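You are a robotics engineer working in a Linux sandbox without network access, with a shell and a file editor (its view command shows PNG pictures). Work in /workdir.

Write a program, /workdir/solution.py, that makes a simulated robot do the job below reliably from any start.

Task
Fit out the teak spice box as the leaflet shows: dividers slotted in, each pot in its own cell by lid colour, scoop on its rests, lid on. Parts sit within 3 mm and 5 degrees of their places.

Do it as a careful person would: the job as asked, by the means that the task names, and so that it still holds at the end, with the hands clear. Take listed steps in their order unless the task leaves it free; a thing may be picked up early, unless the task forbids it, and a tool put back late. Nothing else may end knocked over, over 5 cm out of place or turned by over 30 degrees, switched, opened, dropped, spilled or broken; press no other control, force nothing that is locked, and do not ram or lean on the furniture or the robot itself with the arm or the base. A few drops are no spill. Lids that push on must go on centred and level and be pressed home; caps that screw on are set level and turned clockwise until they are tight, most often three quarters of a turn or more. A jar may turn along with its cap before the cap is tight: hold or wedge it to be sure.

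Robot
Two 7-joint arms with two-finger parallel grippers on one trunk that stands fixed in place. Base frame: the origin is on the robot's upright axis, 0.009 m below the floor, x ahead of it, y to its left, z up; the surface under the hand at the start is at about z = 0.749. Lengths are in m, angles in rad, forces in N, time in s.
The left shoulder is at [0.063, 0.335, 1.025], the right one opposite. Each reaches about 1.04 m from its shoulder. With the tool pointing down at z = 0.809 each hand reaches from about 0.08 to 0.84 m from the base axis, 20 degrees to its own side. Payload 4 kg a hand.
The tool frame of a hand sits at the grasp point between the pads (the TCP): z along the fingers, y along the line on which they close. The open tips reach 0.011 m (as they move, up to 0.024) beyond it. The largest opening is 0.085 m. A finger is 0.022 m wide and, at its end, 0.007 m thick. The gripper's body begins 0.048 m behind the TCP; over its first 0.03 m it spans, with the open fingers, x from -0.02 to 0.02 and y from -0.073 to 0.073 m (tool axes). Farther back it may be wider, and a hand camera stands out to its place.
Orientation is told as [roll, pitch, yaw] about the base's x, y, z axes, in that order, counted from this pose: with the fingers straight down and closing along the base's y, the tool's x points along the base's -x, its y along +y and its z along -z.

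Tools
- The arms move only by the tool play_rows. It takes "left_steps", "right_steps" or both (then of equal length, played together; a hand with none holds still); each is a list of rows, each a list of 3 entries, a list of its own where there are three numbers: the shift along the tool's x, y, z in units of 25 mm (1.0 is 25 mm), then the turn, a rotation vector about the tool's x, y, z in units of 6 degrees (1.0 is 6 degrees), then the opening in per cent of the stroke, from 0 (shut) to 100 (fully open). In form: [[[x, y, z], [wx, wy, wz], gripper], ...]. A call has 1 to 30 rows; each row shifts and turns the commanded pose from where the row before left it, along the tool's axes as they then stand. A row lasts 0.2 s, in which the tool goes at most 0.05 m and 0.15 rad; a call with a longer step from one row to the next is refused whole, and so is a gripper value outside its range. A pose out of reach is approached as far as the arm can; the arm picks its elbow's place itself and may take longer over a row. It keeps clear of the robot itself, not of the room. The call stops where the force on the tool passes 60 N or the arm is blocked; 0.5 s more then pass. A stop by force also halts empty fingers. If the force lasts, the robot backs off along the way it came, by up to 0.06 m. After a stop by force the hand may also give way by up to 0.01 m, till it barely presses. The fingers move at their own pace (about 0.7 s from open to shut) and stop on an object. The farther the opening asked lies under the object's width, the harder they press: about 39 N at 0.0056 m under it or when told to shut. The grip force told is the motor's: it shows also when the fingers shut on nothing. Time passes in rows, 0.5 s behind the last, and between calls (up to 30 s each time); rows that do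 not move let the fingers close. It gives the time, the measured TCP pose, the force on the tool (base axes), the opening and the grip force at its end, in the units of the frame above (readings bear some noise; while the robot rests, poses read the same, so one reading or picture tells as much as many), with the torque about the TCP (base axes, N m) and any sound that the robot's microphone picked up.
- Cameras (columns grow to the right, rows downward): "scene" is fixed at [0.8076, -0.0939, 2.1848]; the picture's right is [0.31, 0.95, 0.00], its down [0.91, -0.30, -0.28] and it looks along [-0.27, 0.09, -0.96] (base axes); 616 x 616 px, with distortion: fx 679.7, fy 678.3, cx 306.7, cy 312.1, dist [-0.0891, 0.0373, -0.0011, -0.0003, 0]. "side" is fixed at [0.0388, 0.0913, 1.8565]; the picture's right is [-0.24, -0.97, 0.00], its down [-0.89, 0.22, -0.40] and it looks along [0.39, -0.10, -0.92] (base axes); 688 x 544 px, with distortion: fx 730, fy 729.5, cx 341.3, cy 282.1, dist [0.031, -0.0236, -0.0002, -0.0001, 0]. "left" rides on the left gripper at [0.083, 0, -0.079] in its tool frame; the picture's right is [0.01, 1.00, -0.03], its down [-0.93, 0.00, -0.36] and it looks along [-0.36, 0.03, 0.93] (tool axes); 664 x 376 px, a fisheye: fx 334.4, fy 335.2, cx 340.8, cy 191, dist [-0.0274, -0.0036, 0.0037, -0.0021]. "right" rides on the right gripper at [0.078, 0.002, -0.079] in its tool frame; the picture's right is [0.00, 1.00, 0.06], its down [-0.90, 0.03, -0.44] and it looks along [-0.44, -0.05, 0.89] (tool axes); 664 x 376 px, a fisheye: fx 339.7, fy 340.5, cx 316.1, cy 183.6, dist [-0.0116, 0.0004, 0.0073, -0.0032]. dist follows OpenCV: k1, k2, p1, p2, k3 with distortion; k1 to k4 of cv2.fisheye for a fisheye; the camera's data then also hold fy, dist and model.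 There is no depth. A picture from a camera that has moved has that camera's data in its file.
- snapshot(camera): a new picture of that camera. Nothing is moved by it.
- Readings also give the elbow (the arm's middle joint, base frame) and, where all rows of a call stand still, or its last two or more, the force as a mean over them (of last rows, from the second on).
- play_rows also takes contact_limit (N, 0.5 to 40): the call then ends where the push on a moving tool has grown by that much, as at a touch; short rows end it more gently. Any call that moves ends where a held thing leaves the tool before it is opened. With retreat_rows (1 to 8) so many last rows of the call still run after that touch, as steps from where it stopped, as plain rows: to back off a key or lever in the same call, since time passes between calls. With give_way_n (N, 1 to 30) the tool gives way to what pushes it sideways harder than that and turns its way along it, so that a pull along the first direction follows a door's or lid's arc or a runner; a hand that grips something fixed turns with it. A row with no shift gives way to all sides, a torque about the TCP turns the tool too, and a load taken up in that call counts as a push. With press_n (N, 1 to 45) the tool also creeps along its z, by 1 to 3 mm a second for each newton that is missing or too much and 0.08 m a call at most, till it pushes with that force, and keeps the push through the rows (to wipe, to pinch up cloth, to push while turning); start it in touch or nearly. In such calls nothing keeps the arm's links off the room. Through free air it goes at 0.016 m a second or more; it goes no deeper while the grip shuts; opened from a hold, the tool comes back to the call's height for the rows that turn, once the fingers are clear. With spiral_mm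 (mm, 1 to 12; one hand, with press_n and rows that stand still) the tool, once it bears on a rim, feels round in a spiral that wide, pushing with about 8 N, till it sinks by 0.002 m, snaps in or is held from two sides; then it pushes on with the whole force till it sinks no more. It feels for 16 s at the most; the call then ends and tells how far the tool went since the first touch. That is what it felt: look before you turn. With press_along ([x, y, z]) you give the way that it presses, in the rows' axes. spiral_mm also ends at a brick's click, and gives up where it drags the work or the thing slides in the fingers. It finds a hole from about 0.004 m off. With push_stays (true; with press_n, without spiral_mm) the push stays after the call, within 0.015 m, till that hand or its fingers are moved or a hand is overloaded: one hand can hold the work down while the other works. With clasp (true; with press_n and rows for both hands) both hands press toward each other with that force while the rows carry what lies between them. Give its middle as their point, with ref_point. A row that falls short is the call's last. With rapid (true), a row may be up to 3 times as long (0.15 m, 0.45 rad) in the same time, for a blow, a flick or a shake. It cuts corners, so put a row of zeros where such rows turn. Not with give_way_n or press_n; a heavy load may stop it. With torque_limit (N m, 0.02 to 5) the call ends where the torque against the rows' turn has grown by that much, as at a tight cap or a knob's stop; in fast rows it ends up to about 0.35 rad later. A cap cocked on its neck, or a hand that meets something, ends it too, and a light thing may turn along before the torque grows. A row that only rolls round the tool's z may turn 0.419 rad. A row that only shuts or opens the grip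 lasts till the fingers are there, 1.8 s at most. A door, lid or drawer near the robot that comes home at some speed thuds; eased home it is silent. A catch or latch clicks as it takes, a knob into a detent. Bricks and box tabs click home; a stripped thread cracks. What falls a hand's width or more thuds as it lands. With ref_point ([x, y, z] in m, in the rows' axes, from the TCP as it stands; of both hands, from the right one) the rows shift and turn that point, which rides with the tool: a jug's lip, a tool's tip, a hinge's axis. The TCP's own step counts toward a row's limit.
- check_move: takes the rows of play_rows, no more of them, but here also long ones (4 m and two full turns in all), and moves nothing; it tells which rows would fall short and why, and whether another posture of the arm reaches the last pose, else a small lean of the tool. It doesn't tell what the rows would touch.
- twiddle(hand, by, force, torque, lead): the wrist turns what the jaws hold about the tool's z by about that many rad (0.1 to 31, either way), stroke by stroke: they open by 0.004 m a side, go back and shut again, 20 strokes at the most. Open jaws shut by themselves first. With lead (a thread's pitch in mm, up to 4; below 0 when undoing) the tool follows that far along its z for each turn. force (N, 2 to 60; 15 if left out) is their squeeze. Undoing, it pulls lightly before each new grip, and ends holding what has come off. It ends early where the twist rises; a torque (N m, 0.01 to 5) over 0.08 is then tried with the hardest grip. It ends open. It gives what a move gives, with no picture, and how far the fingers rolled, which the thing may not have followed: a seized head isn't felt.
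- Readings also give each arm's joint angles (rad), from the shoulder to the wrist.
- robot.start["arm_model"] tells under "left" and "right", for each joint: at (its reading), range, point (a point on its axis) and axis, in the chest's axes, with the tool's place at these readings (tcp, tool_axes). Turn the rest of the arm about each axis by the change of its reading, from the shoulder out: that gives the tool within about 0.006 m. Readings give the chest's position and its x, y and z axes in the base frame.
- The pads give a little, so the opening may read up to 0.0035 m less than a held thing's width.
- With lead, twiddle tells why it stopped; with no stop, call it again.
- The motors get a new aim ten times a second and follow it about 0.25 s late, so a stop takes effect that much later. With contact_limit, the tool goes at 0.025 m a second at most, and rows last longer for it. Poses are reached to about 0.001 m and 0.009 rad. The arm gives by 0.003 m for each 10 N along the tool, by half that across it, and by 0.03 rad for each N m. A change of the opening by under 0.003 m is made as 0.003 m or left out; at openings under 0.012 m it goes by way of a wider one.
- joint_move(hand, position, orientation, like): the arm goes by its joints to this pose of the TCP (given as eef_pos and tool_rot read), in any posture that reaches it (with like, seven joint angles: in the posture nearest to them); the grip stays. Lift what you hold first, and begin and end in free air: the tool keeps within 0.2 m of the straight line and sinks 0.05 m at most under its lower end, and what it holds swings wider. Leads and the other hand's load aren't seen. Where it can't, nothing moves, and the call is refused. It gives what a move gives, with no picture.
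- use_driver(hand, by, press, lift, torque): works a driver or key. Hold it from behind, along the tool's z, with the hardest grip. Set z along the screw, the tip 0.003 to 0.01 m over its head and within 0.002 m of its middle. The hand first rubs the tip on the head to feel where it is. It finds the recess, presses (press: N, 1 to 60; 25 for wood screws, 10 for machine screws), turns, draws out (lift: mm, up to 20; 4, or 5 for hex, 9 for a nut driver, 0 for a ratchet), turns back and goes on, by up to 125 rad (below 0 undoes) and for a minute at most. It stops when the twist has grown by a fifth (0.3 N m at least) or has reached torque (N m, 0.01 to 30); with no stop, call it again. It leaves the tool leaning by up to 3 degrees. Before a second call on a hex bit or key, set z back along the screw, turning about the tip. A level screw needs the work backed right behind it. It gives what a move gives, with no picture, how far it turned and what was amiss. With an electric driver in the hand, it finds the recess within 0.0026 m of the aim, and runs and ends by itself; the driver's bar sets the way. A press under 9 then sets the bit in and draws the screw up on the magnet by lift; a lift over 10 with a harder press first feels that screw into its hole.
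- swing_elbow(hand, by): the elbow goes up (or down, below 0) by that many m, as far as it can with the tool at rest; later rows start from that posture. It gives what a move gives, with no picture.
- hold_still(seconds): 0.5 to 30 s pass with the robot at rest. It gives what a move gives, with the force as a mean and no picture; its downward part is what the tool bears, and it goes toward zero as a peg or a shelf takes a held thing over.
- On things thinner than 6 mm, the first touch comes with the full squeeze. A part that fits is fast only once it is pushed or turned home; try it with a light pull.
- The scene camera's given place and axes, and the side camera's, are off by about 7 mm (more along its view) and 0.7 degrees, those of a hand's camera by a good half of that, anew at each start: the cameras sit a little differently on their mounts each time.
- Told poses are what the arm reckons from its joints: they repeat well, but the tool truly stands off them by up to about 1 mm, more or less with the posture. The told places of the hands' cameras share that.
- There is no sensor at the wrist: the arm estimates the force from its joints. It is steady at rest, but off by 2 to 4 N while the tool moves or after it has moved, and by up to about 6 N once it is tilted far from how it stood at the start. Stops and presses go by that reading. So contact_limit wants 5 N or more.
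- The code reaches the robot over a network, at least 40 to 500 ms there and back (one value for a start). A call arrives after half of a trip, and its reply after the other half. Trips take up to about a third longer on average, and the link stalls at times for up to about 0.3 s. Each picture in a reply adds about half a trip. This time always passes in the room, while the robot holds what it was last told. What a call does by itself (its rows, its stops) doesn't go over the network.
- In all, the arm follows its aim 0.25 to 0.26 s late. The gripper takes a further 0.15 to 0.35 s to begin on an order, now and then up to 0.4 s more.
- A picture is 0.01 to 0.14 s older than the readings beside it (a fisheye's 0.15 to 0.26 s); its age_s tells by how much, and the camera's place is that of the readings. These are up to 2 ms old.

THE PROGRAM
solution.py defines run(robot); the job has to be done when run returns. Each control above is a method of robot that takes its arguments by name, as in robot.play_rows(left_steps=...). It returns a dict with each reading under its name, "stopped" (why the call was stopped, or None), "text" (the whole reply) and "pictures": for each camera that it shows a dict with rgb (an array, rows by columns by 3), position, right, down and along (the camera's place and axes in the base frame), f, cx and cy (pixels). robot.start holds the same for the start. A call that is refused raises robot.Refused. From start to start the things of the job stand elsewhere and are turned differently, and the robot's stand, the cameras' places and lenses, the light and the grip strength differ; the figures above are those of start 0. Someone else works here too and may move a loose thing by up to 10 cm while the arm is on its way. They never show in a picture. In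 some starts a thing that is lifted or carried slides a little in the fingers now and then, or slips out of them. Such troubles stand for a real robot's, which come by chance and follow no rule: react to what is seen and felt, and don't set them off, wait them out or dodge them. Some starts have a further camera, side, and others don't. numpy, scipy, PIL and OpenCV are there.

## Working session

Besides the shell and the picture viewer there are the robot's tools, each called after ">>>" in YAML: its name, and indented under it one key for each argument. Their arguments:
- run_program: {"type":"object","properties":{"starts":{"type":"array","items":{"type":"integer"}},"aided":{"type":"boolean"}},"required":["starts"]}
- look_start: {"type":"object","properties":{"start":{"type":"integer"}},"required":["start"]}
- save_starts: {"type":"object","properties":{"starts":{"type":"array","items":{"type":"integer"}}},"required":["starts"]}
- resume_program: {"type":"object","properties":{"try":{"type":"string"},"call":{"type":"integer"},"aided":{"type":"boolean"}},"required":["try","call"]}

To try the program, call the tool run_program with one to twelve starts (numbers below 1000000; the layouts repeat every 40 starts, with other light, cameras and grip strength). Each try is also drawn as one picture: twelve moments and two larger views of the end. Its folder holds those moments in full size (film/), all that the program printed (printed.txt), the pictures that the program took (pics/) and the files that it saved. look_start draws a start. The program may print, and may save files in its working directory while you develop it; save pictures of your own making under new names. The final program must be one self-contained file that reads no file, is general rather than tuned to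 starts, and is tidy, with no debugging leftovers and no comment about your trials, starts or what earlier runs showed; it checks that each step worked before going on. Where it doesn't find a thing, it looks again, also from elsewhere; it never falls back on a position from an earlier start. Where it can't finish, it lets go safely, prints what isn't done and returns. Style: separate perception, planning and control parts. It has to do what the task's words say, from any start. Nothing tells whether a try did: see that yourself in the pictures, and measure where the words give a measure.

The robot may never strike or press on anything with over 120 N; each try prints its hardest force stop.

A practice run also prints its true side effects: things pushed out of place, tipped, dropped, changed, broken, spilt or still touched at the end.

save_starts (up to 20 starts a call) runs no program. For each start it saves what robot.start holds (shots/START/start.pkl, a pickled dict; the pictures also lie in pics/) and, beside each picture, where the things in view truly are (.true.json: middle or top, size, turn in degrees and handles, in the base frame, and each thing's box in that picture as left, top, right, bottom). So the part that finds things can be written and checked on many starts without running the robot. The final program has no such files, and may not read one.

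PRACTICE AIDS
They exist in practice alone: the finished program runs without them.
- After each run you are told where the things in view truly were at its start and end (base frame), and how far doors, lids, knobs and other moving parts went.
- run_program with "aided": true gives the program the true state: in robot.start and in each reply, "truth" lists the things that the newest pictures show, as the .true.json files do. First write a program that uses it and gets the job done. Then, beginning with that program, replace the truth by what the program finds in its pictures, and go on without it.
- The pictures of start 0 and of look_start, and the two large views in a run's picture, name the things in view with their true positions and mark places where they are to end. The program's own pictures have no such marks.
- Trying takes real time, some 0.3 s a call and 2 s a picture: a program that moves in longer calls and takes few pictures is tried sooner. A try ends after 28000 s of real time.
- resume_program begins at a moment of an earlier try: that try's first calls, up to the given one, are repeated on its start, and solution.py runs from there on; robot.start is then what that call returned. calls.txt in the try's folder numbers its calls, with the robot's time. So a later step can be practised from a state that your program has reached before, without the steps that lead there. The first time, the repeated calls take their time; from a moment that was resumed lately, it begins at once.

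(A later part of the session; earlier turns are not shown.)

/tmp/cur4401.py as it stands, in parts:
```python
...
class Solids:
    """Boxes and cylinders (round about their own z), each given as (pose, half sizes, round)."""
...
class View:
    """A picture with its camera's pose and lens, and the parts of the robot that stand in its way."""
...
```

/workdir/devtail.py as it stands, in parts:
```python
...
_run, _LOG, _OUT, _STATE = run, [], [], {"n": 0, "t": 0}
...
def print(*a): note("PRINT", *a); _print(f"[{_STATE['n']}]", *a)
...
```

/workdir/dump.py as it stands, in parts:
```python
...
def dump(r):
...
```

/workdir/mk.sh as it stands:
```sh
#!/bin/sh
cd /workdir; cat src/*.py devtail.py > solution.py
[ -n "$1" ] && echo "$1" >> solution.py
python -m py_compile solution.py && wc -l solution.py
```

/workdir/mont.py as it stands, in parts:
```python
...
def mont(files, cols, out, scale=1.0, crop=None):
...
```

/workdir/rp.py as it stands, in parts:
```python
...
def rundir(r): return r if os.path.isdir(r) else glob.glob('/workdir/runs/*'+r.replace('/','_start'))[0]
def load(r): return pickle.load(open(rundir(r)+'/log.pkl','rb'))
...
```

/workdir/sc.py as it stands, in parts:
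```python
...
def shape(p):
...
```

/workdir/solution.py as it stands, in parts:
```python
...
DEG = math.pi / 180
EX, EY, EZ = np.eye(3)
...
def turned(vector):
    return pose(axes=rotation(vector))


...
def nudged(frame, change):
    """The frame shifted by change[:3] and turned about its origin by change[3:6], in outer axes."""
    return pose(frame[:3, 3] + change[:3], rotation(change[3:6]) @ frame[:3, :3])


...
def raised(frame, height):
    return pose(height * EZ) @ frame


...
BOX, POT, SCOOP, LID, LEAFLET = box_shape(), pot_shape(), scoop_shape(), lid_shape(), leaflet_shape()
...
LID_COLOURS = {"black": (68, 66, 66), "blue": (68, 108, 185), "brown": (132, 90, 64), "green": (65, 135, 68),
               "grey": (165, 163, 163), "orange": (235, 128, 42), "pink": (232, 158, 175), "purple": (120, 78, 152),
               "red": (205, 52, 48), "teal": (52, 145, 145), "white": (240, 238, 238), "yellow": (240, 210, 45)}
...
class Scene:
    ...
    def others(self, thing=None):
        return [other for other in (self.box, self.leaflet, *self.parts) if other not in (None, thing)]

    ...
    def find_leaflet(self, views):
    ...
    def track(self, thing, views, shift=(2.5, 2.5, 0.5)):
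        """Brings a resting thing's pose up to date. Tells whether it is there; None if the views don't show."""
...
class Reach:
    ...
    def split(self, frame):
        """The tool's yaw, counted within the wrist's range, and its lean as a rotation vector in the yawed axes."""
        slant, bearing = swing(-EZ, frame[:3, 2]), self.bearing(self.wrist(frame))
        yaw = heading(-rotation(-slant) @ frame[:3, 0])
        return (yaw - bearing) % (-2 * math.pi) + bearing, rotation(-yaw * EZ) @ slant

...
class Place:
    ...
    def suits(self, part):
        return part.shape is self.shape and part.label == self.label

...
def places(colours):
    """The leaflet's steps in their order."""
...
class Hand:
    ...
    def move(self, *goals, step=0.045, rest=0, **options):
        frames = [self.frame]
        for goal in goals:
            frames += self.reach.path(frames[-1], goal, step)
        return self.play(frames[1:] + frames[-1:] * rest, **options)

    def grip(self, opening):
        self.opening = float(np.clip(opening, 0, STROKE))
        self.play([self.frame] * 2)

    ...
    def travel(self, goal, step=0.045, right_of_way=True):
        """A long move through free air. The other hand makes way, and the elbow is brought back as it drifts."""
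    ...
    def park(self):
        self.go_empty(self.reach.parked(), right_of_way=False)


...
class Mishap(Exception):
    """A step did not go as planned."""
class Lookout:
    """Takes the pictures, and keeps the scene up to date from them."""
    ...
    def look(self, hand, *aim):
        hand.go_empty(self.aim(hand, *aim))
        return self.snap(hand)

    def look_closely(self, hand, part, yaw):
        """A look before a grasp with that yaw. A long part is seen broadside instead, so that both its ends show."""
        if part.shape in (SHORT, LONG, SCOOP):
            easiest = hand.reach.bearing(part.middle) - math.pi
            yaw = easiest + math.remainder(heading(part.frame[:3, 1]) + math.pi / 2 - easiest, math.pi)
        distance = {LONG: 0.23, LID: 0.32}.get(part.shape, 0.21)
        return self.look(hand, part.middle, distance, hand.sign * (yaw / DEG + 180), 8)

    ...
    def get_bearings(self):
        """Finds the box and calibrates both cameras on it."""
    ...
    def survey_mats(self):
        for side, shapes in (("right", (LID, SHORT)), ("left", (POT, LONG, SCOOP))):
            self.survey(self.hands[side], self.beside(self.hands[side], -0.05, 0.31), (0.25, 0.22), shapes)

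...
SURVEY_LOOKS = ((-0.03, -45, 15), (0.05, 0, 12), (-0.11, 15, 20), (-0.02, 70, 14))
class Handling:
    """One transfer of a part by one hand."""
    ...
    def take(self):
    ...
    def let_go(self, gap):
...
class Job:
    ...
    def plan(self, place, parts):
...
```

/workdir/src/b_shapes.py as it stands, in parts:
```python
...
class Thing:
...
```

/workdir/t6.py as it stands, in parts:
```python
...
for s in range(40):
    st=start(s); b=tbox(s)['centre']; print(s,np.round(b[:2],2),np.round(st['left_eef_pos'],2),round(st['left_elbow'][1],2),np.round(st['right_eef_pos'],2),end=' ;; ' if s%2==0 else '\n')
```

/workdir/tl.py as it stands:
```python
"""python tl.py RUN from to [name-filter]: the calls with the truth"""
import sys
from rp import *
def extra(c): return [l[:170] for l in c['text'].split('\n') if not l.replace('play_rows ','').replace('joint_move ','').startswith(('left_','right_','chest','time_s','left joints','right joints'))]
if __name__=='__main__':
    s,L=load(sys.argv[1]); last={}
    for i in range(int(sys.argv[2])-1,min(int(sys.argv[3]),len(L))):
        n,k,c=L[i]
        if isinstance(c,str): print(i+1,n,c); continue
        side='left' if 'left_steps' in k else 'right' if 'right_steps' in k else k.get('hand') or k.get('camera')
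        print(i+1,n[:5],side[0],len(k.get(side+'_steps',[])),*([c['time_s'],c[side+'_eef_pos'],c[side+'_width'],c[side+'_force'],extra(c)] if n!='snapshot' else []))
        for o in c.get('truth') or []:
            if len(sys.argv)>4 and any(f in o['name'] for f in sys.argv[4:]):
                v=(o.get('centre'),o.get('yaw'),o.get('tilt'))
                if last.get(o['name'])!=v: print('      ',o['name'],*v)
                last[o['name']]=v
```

>>> run_program:
  starts: [0]
  aided: true

```text
start 0: the program ran to its end; ended at 114 s after 43 calls; force stops 0; side effects: none; picture: runs/015_start0/film.png
truly, at the start (base frame, m): teak spice box middle [0.531, -0.031, 0.769], turned -95.0 degrees; short divider middle [0.251, -0.312, 0.77], turned 85.0 degrees; short divider middle [0.285, -0.315, 0.77], turned 85.0 degrees; short divider middle [0.319, -0.317, 0.77], turned 85.0 degrees; long divider middle [0.321, 0.327, 0.77], turned 82.0 degrees; long divider middle [0.354, 0.322, 0.77], turned 82.0 degrees; turmeric pot middle [0.446, 0.342, 0.785], turned 122.0 degrees; pepper pot middle [0.647, 0.415, 0.785], turned -149.0 degrees; chilli pot middle [0.619, 0.188, 0.785], turned -31.0 degrees; salt pot middle [0.622, 0.31, 0.785], turned 18.0 degrees; cardamom pot middle [0.503, 0.2, 0.785], turned 91.0 degrees; urad dal pot middle [0.603, 0.25, 0.785], turned -117.0 degrees; cloves pot middle [0.556, 0.318, 0.785], turned -110.0 degrees; toor dal pot middle [0.453, 0.28, 0.785], turned 22.0 degrees; cumin pot middle [0.546, 0.416, 0.785], turned 54.0 degrees; hing pot middle [0.471, 0.433, 0.785], turned -11.0 degrees
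truly, at the end (base frame, m): teak spice box middle [0.531, -0.031, 0.769], turned -95.0 degrees; short divider middle [0.251, -0.312, 0.77], turned 85.0 degrees; short divider middle [0.285, -0.315, 0.77], turned 85.0 degrees; short divider middle [0.319, -0.317, 0.77], turned 85.0 degrees; long divider middle [0.321, 0.327, 0.77], turned 82.0 degrees; long divider middle [0.354, 0.322, 0.77], turned 82.0 degrees; turmeric pot middle [0.446, 0.342, 0.785], turned 122.0 degrees; pepper pot middle [0.647, 0.415, 0.785], turned -149.0 degrees; chilli pot middle [0.619, 0.188, 0.785], turned -31.0 degrees; salt pot middle [0.622, 0.31, 0.785], turned 18.0 degrees; cardamom pot middle [0.503, 0.2, 0.785], turned 91.0 degrees; urad dal pot middle [0.603, 0.25, 0.785], turned -117.0 degrees; cloves pot middle [0.556, 0.318, 0.785], turned -110.0 degrees; toor dal pot middle [0.453, 0.28, 0.785], turned 22.0 degrees; cumin pot middle [0.546, 0.416, 0.785], turned 54.0 degrees; hing pot middle [0.471, 0.433, 0.785], turned -11.0 degrees
[5] 90 0.11 [ 0.   -0.1   0.1   0.02  0.    0.02] [-0.5  -0.8  -0.3  -0.08 -0.23 -0.  ] None 0.0 0.5 [ 0.22  0.29 -0.12  2.02 -1.03  0.85 -2.75] []
[9] 90 0.08 [0.4  0.5  0.   0.02 0.   0.02] [ 0.5   0.1  -0.4  -0.08 -0.29 -0.23] None 0.0 0.6 [ 0.23  0.32 -0.1   1.97 -1.02  0.86 -2.76] []
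[13] 90 0.055 [-0.1   0.2  -0.5   0.02  0.    0.02] [-0.4  -0.   -0.1  -0.42  0.11  0.12] None 0.0 0.6 [ 0.23  0.34 -0.09  1.93 -0.99  0.89 -2.78] []
[18] 104 0.11 [-0.3  -0.1   0.1  -0.38 -0.01  0.01] [-0.5   0.5   0.    0.21 -0.11  0.06] None 0.4 0.1 [ 0.29  0.12 -0.39  2.4  -2.64  0.3  -1.43] []
[22] 104 0.08 [ 0.2  -0.2  -0.1   0.24 -0.07  0.02] [ 0.7   0.5   0.3  -0.03 -0.14 -0.19] None 0.3 0.0 [ 0.15  0.16 -0.52  2.36 -2.65  0.27 -1.39] []
[26] 104 0.055 [-0.4  -0.1   0.2   0.24 -0.07  0.02] [ 0.4   0.2  -0.6   0.4   0.06 -0.13] None 0.2 0.0 [ 0.05  0.2  -0.61  2.33 -2.66  0.27 -1.34] []
[31] 140 0.11 [-0.3   0.1   0.1  -0.39  0.12 -0.32] [ 0.3  -0.1   0.   -0.07  0.   -0.11] None 0.0 0.0 [-0.33  0.61 -0.61  2.19 -1.44  0.87 -2.06] []
[35] 140 0.08 [ 0.2  -0.2  -0.6   0.01 -0.11  0.21] [-0.7   0.   -0.8  -0.13  0.   -0.11] None 0.0 0.0 [-0.33  0.63 -0.61  2.14 -1.41  0.88 -2.09] []
[39] 140 0.055 [-0.2  -0.2   0.2   0.07  0.06 -0.02] [-0.3  -0.3   0.3   0.1  -0.23  0.23] None 0.0 0.0 [-0.33  0.65 -0.6   2.1  -1.37  0.88 -2.13] []
[43] real 65 cpu 0 elbow (0.2481, 41)
```

```bash
cd /workdir && ./mk.sh && cat dump.py mont.py; ls /workdir/v | head -30; ls /tmp/*.pkl 2>/dev/null | head
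```

```text
1737 solution.py
from rp import *
def dump(r):
    f=rundir(r)+'/fits.pkl'
    if not os.path.exists(f):
        M=replay(r); ids={}; VV=[]
        def tv(v):
            if id(v) not in ids: ids[id(v)]=len(VV); VV.append({**v.__dict__,'rgb':cv2.imencode('.png',v.rgb.astype(np.uint8))[1],'blockers':v.blockers.items})
            return ids[id(v)]
        tt=lambda t:(t.shape.kind,t.frame,t.scale)
        pickle.dump(([(n,tt(t),[tv(v) for v in V],[tt(o) for o in O],s) for n,t,V,O,s in M._FITS],VV),open(f,'wb'))
    return pickle.load(open(f,'rb'))
def fits(M,r,kind,sel=lambda n,s,V:True):
    F,VV=dump(r); S={s.kind:s for s in (M.BOX,M.POT,M.SCOOP,M.LID,M.LEAFLET,M.SHORT,M.LONG)}
    def mv(i):
        v=M.View.__new__(M.View); v.__dict__.update(VV[i]); v.rgb=cv2.imdecode(v.rgb,1).astype(np.float32); v.blockers=M.Solids(v.blockers); return v
    mt=lambda t:M.Thing(S[t[0]],t[1],t[2])
    for n,t,V,O,s in F:
        if kind in t[0] and sel(n,s,V): yield n,mt(t),[mv(i) for i in V],[mt(o) for o in O]
def current():
    os.system('cat src/*.py > /tmp/cur%d.py'%os.getpid()); return module('/tmp/cur%d.py'%os.getpid())
import cv2, numpy as np, sys
def mont(files, cols, out, scale=1.0, crop=None):
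    ims=[]
    for f in files:
        im=cv2.imread(f) if isinstance(f,str) else f
        if crop: im=im[crop[1]:crop[3],crop[0]:crop[2]]
        im=cv2.resize(im,None,fx=scale,fy=scale,interpolation=cv2.INTER_AREA if scale<1 else cv2.INTER_CUBIC)
        if isinstance(f,str): cv2.putText(im,f[-28:],(3,12),0,0.4,(0,255,255),1)
        ims.append(im)
    h=max(i.shape[0] for i in ims); w=max(i.shape[1] for i in ims)
    rows=(len(ims)+cols-1)//cols
    M=np.zeros((rows*h,cols*w,3),np.uint8)
    for k,i in enumerate(ims):
        M[k//cols*h:k//cols*h+i.shape[0],k%cols*w:k%cols*w+i.shape[1]]=i
    cv2.imwrite(out,M)
a.png
a2.png
a29.png
b.png
box.png
boxfar.png
boxnear.png
leaf.png
leafL.png
leafR.png
lid.png
long.png
pots.png
scoop.png
short.png
step7.png
```

```bash
cd /workdir && cat > exp_tail.py <<'E'

def _run(robot):
    job = Job(robot); lo = job.lookout
    rng = np.random.default_rng(int(robot.start["left_eef_pos"][0] * 1e4))
    EV, seen = [], []
    snap = Lookout.snap
    def keep(self, hand):
        v = snap(self, hand); seen.append(({**v.__dict__, "rgb": cv2.imencode(".png", v.rgb.astype(np.uint8))[1], "blockers": v.blockers.items}, _LOG[-1][2].get("truth"))); return v
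    Lookout.snap = keep
    views = lo.get_bearings(); sc = job.scene; sc.find_leaflet(views)
    job.places = places(list(LID_COLOURS)); seen.clear(); lo.survey_mats()
    tt = lambda t: (t.shape.kind, t.frame, t.scale, t.colour, t.label)
    EV.append(("start", [tt(t) for t in sc.others()], list(seen)))
    P = job.places; order = [P[i] for i in rng.permutation([0, 1, 3, 4, 17, *(5 + rng.permutation(12)[:4])])] + [P[18]]
    gone = []
    for place in order:
        try:
            parts = [p for p in sc.parts if place.suits(p) and p not in gone]
            t = job.plan(place, parts); hand = job.hands[t.side]; hand.partner.park()
            if not sc.track(t.part, [lo.look_closely(hand, t.part, hand.reach.split(t.take.frame)[0])]): raise Mishap("gone")
            t = job.plan(place, [t.part]); h = Handling(lo, t, []); gone.append(t.part); hand = h.hand
            try: h.take()
            except Mishap: h.let_go(0.008); raise
            start = hand.frame; hand.move(raised(start, 0.095), step=0.015)
            u = rng.choice([0, 0, rng.uniform(0.3, 0.7), rng.uniform(0.6, 1.0)]) if place.shape is not LID else rng.uniform(0.1, 0.8)
            shift = (t.put.frame - start)[:3, 3] * [u, u, 0] + [rng.uniform(0, 0.02), rng.normal(0, 0.015), 0.095 if u or place.shape is POT else 0.04]
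            spin = {POT: rng.uniform(35, 55) * EY, LID: 0 * EX}.get(place.shape, rng.uniform(8, 40) * EX) * rng.choice([1, -1])
            goal = nudged(start, np.r_[shift, 0, 0, rng.normal(0, 0.2)]) @ turned(spin * DEG)
            hand.travel(raised(goal, 0.02), step=0.02); hand.move(goal, step=0.004, contact_limit=7)
            hand.grip(h.width + 0.03); hand.move(raised(hand.frame, 0.08))
            centre = np.r_[goal[:2, 3], sc.table + 0.03]; seen.clear()
            for ahead, yaw, pitch in SURVEY_LOOKS: lo.look(hand, centre + ahead * EX, 0.35, yaw, pitch)
            EV.append((place.title, (sc.others().index(t.part), centre), list(seen)))
        except Mishap as e: print(place.title, e)
    pickle.dump(EV, open("scatter.pkl", "wb"))
E
cat src/*.py devtail.py exp_tail.py > solution.py; df -h /workdir | tail -1
```

```text
/dev/vda        252G  4.8G   77G   6% /
```

>>> run_program:
  starts: [3,8,13,17,22,39]
  aided: true

```text
start 3: the program ran to its end; ended at 464 s after 219 calls; force stops 0; side effects: none; picture: runs/016_start3/film.png
truly, at the start (base frame, m): teak spice box middle [0.469, -0.025, 0.761], turned -94.0 degrees; short divider middle [0.29, -0.314, 0.762], turned 87.0 degrees; short divider middle [0.323, -0.315, 0.762], turned 87.0 degrees; short divider middle [0.354, -0.304, 0.762], turned 82.0 degrees; long divider middle [0.301, 0.284, 0.762], turned 88.0 degrees; long divider middle [0.348, 0.281, 0.762], turned 85.0 degrees; turmeric pot middle [0.449, 0.307, 0.777], turned -94.0 degrees; pepper pot middle [0.515, 0.179, 0.777], turned 160.0 degrees; chilli pot middle [0.512, 0.24, 0.777], turned 68.0 degrees; salt pot middle [0.58, 0.231, 0.777], turned -103.0 degrees; cardamom pot middle [0.509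, 0.3, 0.777], turned -75.0 degrees; urad dal pot middle [0.593, 0.17, 0.777], turned 133.0 degrees; cloves pot middle [0.452, 0.157, 0.777], turned 155.0 degrees; toor dal pot middle [0.528, 0.377, 0.777], turned 23.0 degrees; cumin pot middle [0.595, 0.367, 0.777], turned 40.0 degrees; hing pot middle [0.591, 0.3, 0.777], turned -74.0 degrees
truly, at the end (base frame, m): teak spice box middle [0.469, -0.025, 0.761], turned -94.0 degrees; short divider middle [0.296, -0.307, 0.759], turned 68.0 degrees; short divider middle [0.467, -0.073, 0.769], turned 78.0 degrees; short divider middle [0.354, -0.304, 0.762], turned 82.0 degrees; long divider middle [0.3, 0.284, 0.762], turned 88.0 degrees; long divider middle [0.354, 0.279, 0.756], turned 88.0 degrees; turmeric pot middle [0.328, 0.225, 0.776], turned 86.0 degrees; pepper pot middle [0.539, -0.041, 0.774], turned 10.0 degrees; chilli pot middle [0.512, 0.24, 0.777], turned 68.0 degrees; salt pot middle [0.579, 0.231, 0.777], turned -103.0 degrees; cardamom pot middle [0.512, 0.3, 0.777], turned -75.0 degrees; urad dal pot middle [0.593, 0.17, 0.777], turned 133.0 degrees; cloves pot middle [0.402, 0.219, 0.779], turned 163.0 degrees; toor dal pot middle [0.528, 0.377, 0.777], turned 23.0 degrees; cumin pot middle [0.595, 0.367, 0.777], turned 40.0 degrees; hing pot middle [0.591, 0.3, 0.777], turned -74.0 degrees
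[162] front long divider gone
[186] back long divider gone
[195] scoop the fingers met something on their way down
[197] teal pot gone
[219] real 443 cpu 30 elbow (0.3611, 147)

start 8: the program ran to its end; ended at 570 s after 266 calls; force stops 0; side effects: none; picture: runs/016_start8/film.png
truly, at the start (base frame, m): teak spice box middle [0.538, -0.023, 0.756], turned -103.0 degrees; short divider middle [0.298, -0.279, 0.757], turned 77.0 degrees; short divider middle [0.33, -0.286, 0.757], turned 77.0 degrees; short divider middle [0.362, -0.293, 0.757], turned 77.0 degrees; long divider middle [0.373, 0.318, 0.757], turned 79.0 degrees; long divider middle [0.404, 0.311, 0.757], turned 79.0 degrees; turmeric pot middle [0.511, 0.262, 0.771], turned -105.0 degrees; pepper pot middle [0.615, 0.17, 0.771], turned 24.0 degrees; chilli pot middle [0.526, 0.395, 0.771], turned -51.0 degrees; salt pot middle [0.494, 0.334, 0.771], turned -32.0 degrees; cardamom pot middle [0.612, 0.379, 0.771], turned 136.0 degrees; urad dal pot middle [0.471, 0.191, 0.771], turned 33.0 degrees; cloves pot middle [0.668, 0.305, 0.771], turned -91.0 degrees; toor dal pot middle [0.581, 0.25, 0.771], turned -138.0 degrees; cumin pot middle [0.55, 0.162, 0.771], turned -97.0 degrees; hing pot middle [0.574, 0.311, 0.771], turned -163.0 degrees
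truly, at the end (base frame, m): teak spice box middle [0.538, -0.023, 0.756], turned -103.0 degrees; short divider middle [0.299, -0.279, 0.757], turned 77.0 degrees; short divider middle [0.492, -0.113, 0.774], turned 69.0 degrees; short divider middle [0.362, -0.293, 0.757], turned 77.0 degrees; long divider middle [0.514, 0.033, 0.766], turned 88.0 degrees; long divider middle [0.389, 0.322, 0.757], turned 76.0 degrees; turmeric pot middle [0.511, 0.262, 0.771], turned -105.0 degrees; pepper pot middle [0.575, 0.203, 0.766], turned -143.0 degrees; chilli pot middle [0.526, 0.395, 0.771], turned -51.0 degrees; salt pot middle [0.494, 0.334, 0.771], turned -32.0 degrees; cardamom pot middle [0.612, 0.379, 0.771], turned 136.0 degrees; urad dal pot middle [0.471, 0.191, 0.771], turned 33.0 degrees; cloves pot middle [0.941, 0.461, 0.759], turned -143.0 degrees; toor dal pot middle [0.573, 0.267, 0.771], turned -142.0 degrees; cumin pot middle [0.546, 0.167, 0.771], turned -97.0 degrees; hing pot middle [0.573, 0.322, 0.771], turned -162.0 degrees
[244] orange pot gone
[266] real 498 cpu 24 elbow (0.36, 104)

start 13: the program ran to its end; ended at 567 s after 235 calls; force stops 0; side effects: none; picture: runs/016_start13/film.png
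truly, at the start (base frame, m): teak spice box middle [0.528, 0.069, 0.752], turned -98.0 degrees; short divider middle [0.324, -0.292, 0.753], turned 94.0 degrees; short divider middle [0.346, -0.294, 0.753], turned 94.0 degrees; short divider middle [0.391, -0.288, 0.753], turned 94.0 degrees; long divider middle [0.346, 0.384, 0.753], turned 84.0 degrees; long divider middle [0.38, 0.38, 0.753], turned 84.0 degrees; turmeric pot middle [0.549, 0.268, 0.768], turned -137.0 degrees; pepper pot middle [0.482, 0.279, 0.768], turned -88.0 degrees; chilli pot middle [0.477, 0.466, 0.768], turned 10.0 degrees; salt pot middle [0.624, 0.38, 0.768], turned -5.0 degrees; cardamom pot middle [0.614, 0.317, 0.768], turned -84.0 degrees; urad dal pot middle [0.536, 0.532, 0.761], turned -88.0 degrees; cloves pot middle [0.503, 0.412, 0.768], turned 59.0 degrees; toor dal pot middle [0.483, 0.346, 0.768], turned -145.0 degrees; cumin pot middle [0.625, 0.239, 0.768], turned -87.0 degrees; hing pot middle [0.539, 0.326, 0.768], turned -78.0 degrees
truly, at the end (base frame, m): teak spice box middle [0.528, 0.069, 0.752], turned -98.0 degrees; short divider middle [0.323, -0.292, 0.753], turned 94.0 degrees; short divider middle [0.339, -0.302, 0.749], turned 94.0 degrees; short divider middle [0.514, 0.283, 0.752], turned 100.0 degrees; long divider middle [0.359, 0.379, 0.748], turned 84.0 degrees; long divider middle [0.392, 0.388, 0.754], turned 76.0 degrees; turmeric pot middle [0.551, 0.268, 0.768], turned -137.0 degrees; pepper pot middle [0.48, 0.283, 0.768], turned -87.0 degrees; chilli pot middle [0.478, 0.467, 0.768], turned 10.0 degrees; salt pot middle [0.624, 0.38, 0.768], turned -5.0 degrees; cardamom pot middle [0.661, -0.009, 0.756], turned 175.0 degrees;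 urad dal pot middle [0.536, 0.532, 0.761], turned -88.0 degrees; cloves pot middle [0.493, 0.404, 0.763], turned 166.0 degrees; toor dal pot middle [0.462, 0.339, 0.768], turned -168.0 degrees; cumin pot middle [0.708, 0.141, 0.756], turned -150.0 degrees; hing pot middle [0.541, 0.325, 0.768], turned -78.0 degrees
[99] scoop the fingers met something on their way down
[108] orange pot it is not between the fingers
[235] real 512 cpu 40 elbow (0.5511, 61)

start 17: the program ran to its end; ended at 611 s after 273 calls; force stops 0; side effects: none; picture: runs/016_start17/film.png
truly, at the start (base frame, m): teak spice box middle [0.613, -0.061, 0.764], turned -78.0 degrees; short divider middle [0.394, -0.382, 0.765], turned 93.0 degrees; short divider middle [0.428, -0.38, 0.765], turned 93.0 degrees; short divider middle [0.462, -0.378, 0.765], turned 93.0 degrees; long divider middle [0.403, 0.258, 0.765], turned 92.0 degrees; long divider middle [0.437, 0.26, 0.765], turned 92.0 degrees; turmeric pot middle [0.625, 0.146, 0.78], turned 150.0 degrees; pepper pot middle [0.611, 0.235, 0.78], turned 133.0 degrees; chilli pot middle [0.718, 0.317, 0.78], turned 64.0 degrees; salt pot middle [0.701, 0.161, 0.78], turned -143.0 degrees; cardamom pot middle [0.532, 0.239, 0.78], turned 20.0 degrees; urad dal pot middle [0.693, 0.22, 0.78], turned 153.0 degrees; cloves pot middle [0.615, 0.376, 0.78], turned 18.0 degrees; toor dal pot middle [0.554, 0.369, 0.78], turned 112.0 degrees; cumin pot middle [0.529, 0.304, 0.78], turned -11.0 degrees; hing pot middle [0.526, 0.154, 0.78], turned 150.0 degrees
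truly, at the end (base frame, m): teak spice box middle [0.613, -0.061, 0.764], turned -78.0 degrees; short divider middle [0.584, -0.14, 0.776], turned 75.0 degrees; short divider middle [0.592, -0.105, 0.773], turned 96.0 degrees; short divider middle [0.462, -0.378, 0.765], turned 93.0 degrees; long divider middle [0.362, 0.262, 0.746], turned 85.0 degrees; long divider middle [0.544, 0.062, 0.78], turned 141.0 degrees; turmeric pot middle [0.64, 0.15, 0.78], turned 160.0 degrees; pepper pot middle [0.628, 0.253, 0.78], turned 132.0 degrees; chilli pot middle [0.642, -0.103, 0.776], turned -47.0 degrees; salt pot middle [0.701, 0.161, 0.78], turned -143.0 degrees; cardamom pot middle [0.526, 0.241, 0.78], turned 21.0 degrees; urad dal pot middle [0.158, 0.076, 0.075], turned -91.0 degrees; cloves pot middle [0.659, 0.654, 0.766], turned -66.0 degrees; toor dal pot middle [0.554, 0.369, 0.78], turned 112.0 degrees; cumin pot middle [0.58, 0.259, 0.774], turned -9.0 degrees; hing pot middle [0.525, 0.154, 0.78], turned 150.0 degrees
[199] scoop there is no way to take it
[273] real 592 cpu 22 elbow (0.3219, 38)

start 22: the program ran to its end; ended at 496 s after 209 calls; force stops 0; side effects: none; picture: runs/016_start22/film.png
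truly, at the start (base frame, m): teak spice box middle [0.53, 0.017, 0.754], turned -93.0 degrees; short divider middle [0.335, -0.333, 0.755], turned 93.0 degrees; short divider middle [0.373, -0.337, 0.755], turned 98.0 degrees; short divider middle [0.4, -0.33, 0.755], turned 93.0 degrees; long divider middle [0.354, 0.316, 0.755], turned 87.0 degrees; long divider middle [0.387, 0.315, 0.755], turned 87.0 degrees; turmeric pot middle [0.624, 0.185, 0.769], turned 83.0 degrees; pepper pot middle [0.473, 0.336, 0.769], turned -143.0 degrees; chilli pot middle [0.622, 0.336, 0.769], turned -101.0 degrees; salt pot middle [0.618, 0.26, 0.769], turned 52.0 degrees; cardamom pot middle [0.543, 0.197, 0.769], turned 168.0 degrees; urad dal pot middle [0.498, 0.284, 0.769], turned -108.0 degrees; cloves pot middle [0.457, 0.208, 0.769], turned -123.0 degrees; toor dal pot middle [0.631, 0.395, 0.769], turned -80.0 degrees; cumin pot middle [0.561, 0.414, 0.769], turned 92.0 degrees; hing pot middle [0.467, 0.475, 0.762], turned -79.0 degrees
truly, at the end (base frame, m): teak spice box middle [0.53, 0.017, 0.754], turned -93.0 degrees; short divider middle [0.466, -0.13, 0.737], turned 163.0 degrees; short divider middle [0.371, -0.148, 0.743], turned 78.0 degrees; short divider middle [0.4, -0.33, 0.755], turned 93.0 degrees; long divider middle [0.354, 0.317, 0.755], turned 87.0 degrees; long divider middle [0.419, 0.132, 0.766], turned 39.0 degrees; turmeric pot middle [0.624, 0.185, 0.769], turned 83.0 degrees; pepper pot middle [0.473, 0.336, 0.769], turned -143.0 degrees; chilli pot middle [0.622, 0.336, 0.769], turned -101.0 degrees; salt pot middle [0.626, 0.259, 0.769], turned 50.0 degrees; cardamom pot middle [0.544, 0.197, 0.769], turned 168.0 degrees; urad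 dal pot middle [0.475, 0.287, 0.769], turned -135.0 degrees; cloves pot middle [0.457, 0.209, 0.769], turned -123.0 degrees; toor dal pot middle [0.662, 0.364, 0.769], turned -57.0 degrees; cumin pot middle [0.612, 0.68, 0.757], turned -99.0 degrees; hing pot middle [0.467, 0.475, 0.762], turned -79.0 degrees
[79] scoop the fingers met something on their way down
[142] white pot gone
[187] orange pot gone
[209] real 431 cpu 22 elbow (0.379, 109)

start 39: the program ran to its end; ended at 696 s after 302 calls; force stops 0; side effects: spice hing on the floor; picture: runs/016_start39/film.png
truly, at the start (base frame, m): teak spice box middle [0.582, -0.121, 0.767], turned -93.0 degrees; short divider middle [0.329, -0.427, 0.768], turned 87.0 degrees; short divider middle [0.366, -0.429, 0.768], turned -81.0 degrees; short divider middle [0.403, -0.431, 0.768], turned 87.0 degrees; long divider middle [0.406, 0.235, 0.768], turned 88.0 degrees; long divider middle [0.437, 0.22, 0.768], turned 85.0 degrees; turmeric pot middle [0.542, 0.171, 0.785], turned -90.0 degrees; pepper pot middle [0.626, 0.175, 0.785], turned 70.0 degrees; chilli pot middle [0.607, 0.08, 0.785], turned -44.0 degrees; salt pot middle [0.553, 0.241, 0.785], turned -34.0 degrees; cardamom pot middle [0.725, 0.323, 0.785], turned -138.0 degrees; urad dal pot middle [0.717, 0.16, 0.785], turned 137.0 degrees; cloves pot middle [0.646, 0.334, 0.785], turned -119.0 degrees; toor dal pot middle [0.692, 0.063, 0.785], turned 148.0 degrees; cumin pot middle [0.646, 0.25, 0.785], turned -42.0 degrees; hing pot middle [0.546, 0.105, 0.785], turned 15.0 degrees
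truly, at the end (base frame, m): 
[153] right short divider the fingers met something on their way down
[302] real 575 cpu 21 elbow (0.3547, 266)
```

```bash
cd /workdir && ./mk.sh && cat > sd.py <<'E'
"""scatter data"""
from dump import *
np.set_printoptions(precision=1,suppress=True,linewidth=200)
def events(r): return pickle.load(open(rundir(r)+'/scatter.pkl','rb'))
def mv(M,d):
    v=M.View.__new__(M.View); v.__dict__.update(d); v.rgb=cv2.imdecode(v.rgb,1).astype(np.float32); v.blockers=M.Solids(v.blockers); return v
def mt(M,t): return M.Thing({s.kind:s for s in (M.BOX,M.POT,M.SCOOP,M.LID,M.LEAFLET,M.SHORT,M.LONG)}[t[0]],*t[1:])
if __name__=='__main__':
    ims=[]
    for n in (3,8,13,17,22,39):
        for i,(name,a,V) in enumerate(events(f'016/{n}')):
            if i and 'pot' not in name:
                im=cv2.imdecode(V[1][0]['rgb'],1)[:,100:564,::-1].copy(); cv2.putText(im,f'{n}:{i} {name}',(3,18),0,.7,(0,255,255),2); ims.append(im)
    print(len(ims)); mont(ims,6,'v/a.png',0.65)
E
python sd.py; python tl.py 016/13 52 64 | cut -c1-150; python - <<'E'
from rp import *
for r,a,b in (('016/13',54,63),('012/14',220,227)):
    s,L=load(r)
    for i in range(a,b):
        if 'left_elbow' in L[i][2]: print(r,i+1,L[i][0],len(L[i][1].get('left_steps',[])),L[i][2]['left_elbow'],L[i][2]['left_eef_pos'],L[i][2]['left_joint angles'])
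E
```

```text
1737 solution.py
29
52 play_ l 11 140.3 [0.3475, 0.388, 0.8737] 0.0049 [0.9, 1.4, -0.9] []
53 play_ l 8 142.5 [0.3464, 0.3836, 0.8472] 0.0049 [0.7, 0.3, 1.4] []
54 joint l 0 145.3 [0.3463, 0.3824, 0.8383] 0.0049 [-0.7, 1.8, 0.5] []
55 joint l 0 146.3 [0.3464, 0.3824, 0.8383] 0.0049 [-0.8, 1.9, 0.5] []
56 joint l 0 147.2 [0.3464, 0.3824, 0.8383] 0.0049 [-0.8, 1.8, 0.4] []
57 joint l 0 148.1 [0.3464, 0.3824, 0.8383] 0.0049 [-0.7, 1.8, 0.5] []
58 joint l 0 148.9 [0.3464, 0.3824, 0.8383] 0.0049 [-0.7, 1.8, 0.4] []
59 play_ l 5 150.6 [0.3475, 0.3827, 0.8382] 0.0049 [2.8, 1.5, -0.8] []
60 play_ l 10 155.8 [0.3481, 0.3836, 0.8188] 0.0049 [1.7, 1.2, 1.7] ['the left upper arm leant on something, up to 16 N']
61 play_ l 2 157.4 [0.3482, 0.3836, 0.8188] 0.0347 [1.6, 1.1, 1.9] ['the left upper arm leant on something, up to 6 N']
62 play_ l 4 158.9 [0.3457, 0.3827, 0.8984] 0.0347 [0.6, 1.5, 1.0] []
63 play_ l 27 165.0 [0.3496, 0.3887, 1.0048] 0.0851 [2.0, 0.6, -0.3] []
64 snaps l 0
016/13 55 joint_move 0 [0.146, 0.457, 1.4171] [0.3464, 0.3824, 0.8383] [-0.935, 0.379, -0.354, 2.527, -1.222, 0.326, 0.469]
016/13 56 joint_move 0 [0.146, 0.457, 1.4171] [0.3464, 0.3824, 0.8383] [-0.935, 0.379, -0.354, 2.527, -1.222, 0.326, 0.469]
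016/13 57 joint_move 0 [0.146, 0.457, 1.4171] [0.3464, 0.3824, 0.8383] [-0.935, 0.379, -0.354, 2.527, -1.222, 0.326, 0.469]
016/13 58 joint_move 0 [0.146, 0.457, 1.4171] [0.3464, 0.3824, 0.8383] [-0.935, 0.379, -0.354, 2.527, -1.222, 0.326, 0.469]
016/13 59 play_rows 5 [0.1379, 0.4699, 1.4139] [0.3475, 0.3827, 0.8382] [-1.023, 0.396, -0.469, 2.529, -1.211, 0.272, 0.45]
016/13 60 play_rows 10 [0.1259, 0.5511, 1.377] [0.3481, 0.3836, 0.8188] [-1.25, 0.59, -0.813, 2.534, -0.815, 0.012, 0.052]
016/13 61 play_rows 2 [0.1259, 0.5511, 1.377] [0.3482, 0.3836, 0.8188] [-1.25, 0.59, -0.813, 2.532, -0.815, 0.012, 0.052]
016/13 62 play_rows 4 [0.078, 0.3989, 1.439] [0.3457, 0.3827, 0.8984] [-1.227, 0.18, -0.632, 2.436, -0.717, 0.52, -0.093]
016/13 63 play_rows 27 [0.053, 0.331, 1.4458] [0.3496, 0.3887, 1.0048] [-1.192, 0.007, -0.738, 2.026, -0.257, 1.091, 1.349]
012/14 222 play_rows 3 [-0.142, 0.4799, 1.362] [0.1778, 0.296, 1.0038] [0.616, -0.635, -0.353, 2.431, 0.237, 1.199, -1.14]
012/14 223 play_rows 9 [-0.142, 0.4799, 1.362] [0.1779, 0.296, 1.0038] [0.616, -0.635, -0.353, 2.431, 0.237, 1.199, -1.14]
012/14 225 play_rows 7 [-0.142, 0.4799, 1.362] [0.1779, 0.296, 1.0038] [0.616, -0.635, -0.353, 2.431, 0.237, 1.199, -1.14]
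012/14 227 play_rows 16 [0.0549, 0.3368, 1.4461] [0.2971, 0.2917, 1.0216] [0.159, -0.009, -0.353, 2.007, 0.284, 1.33, -1.817]
```

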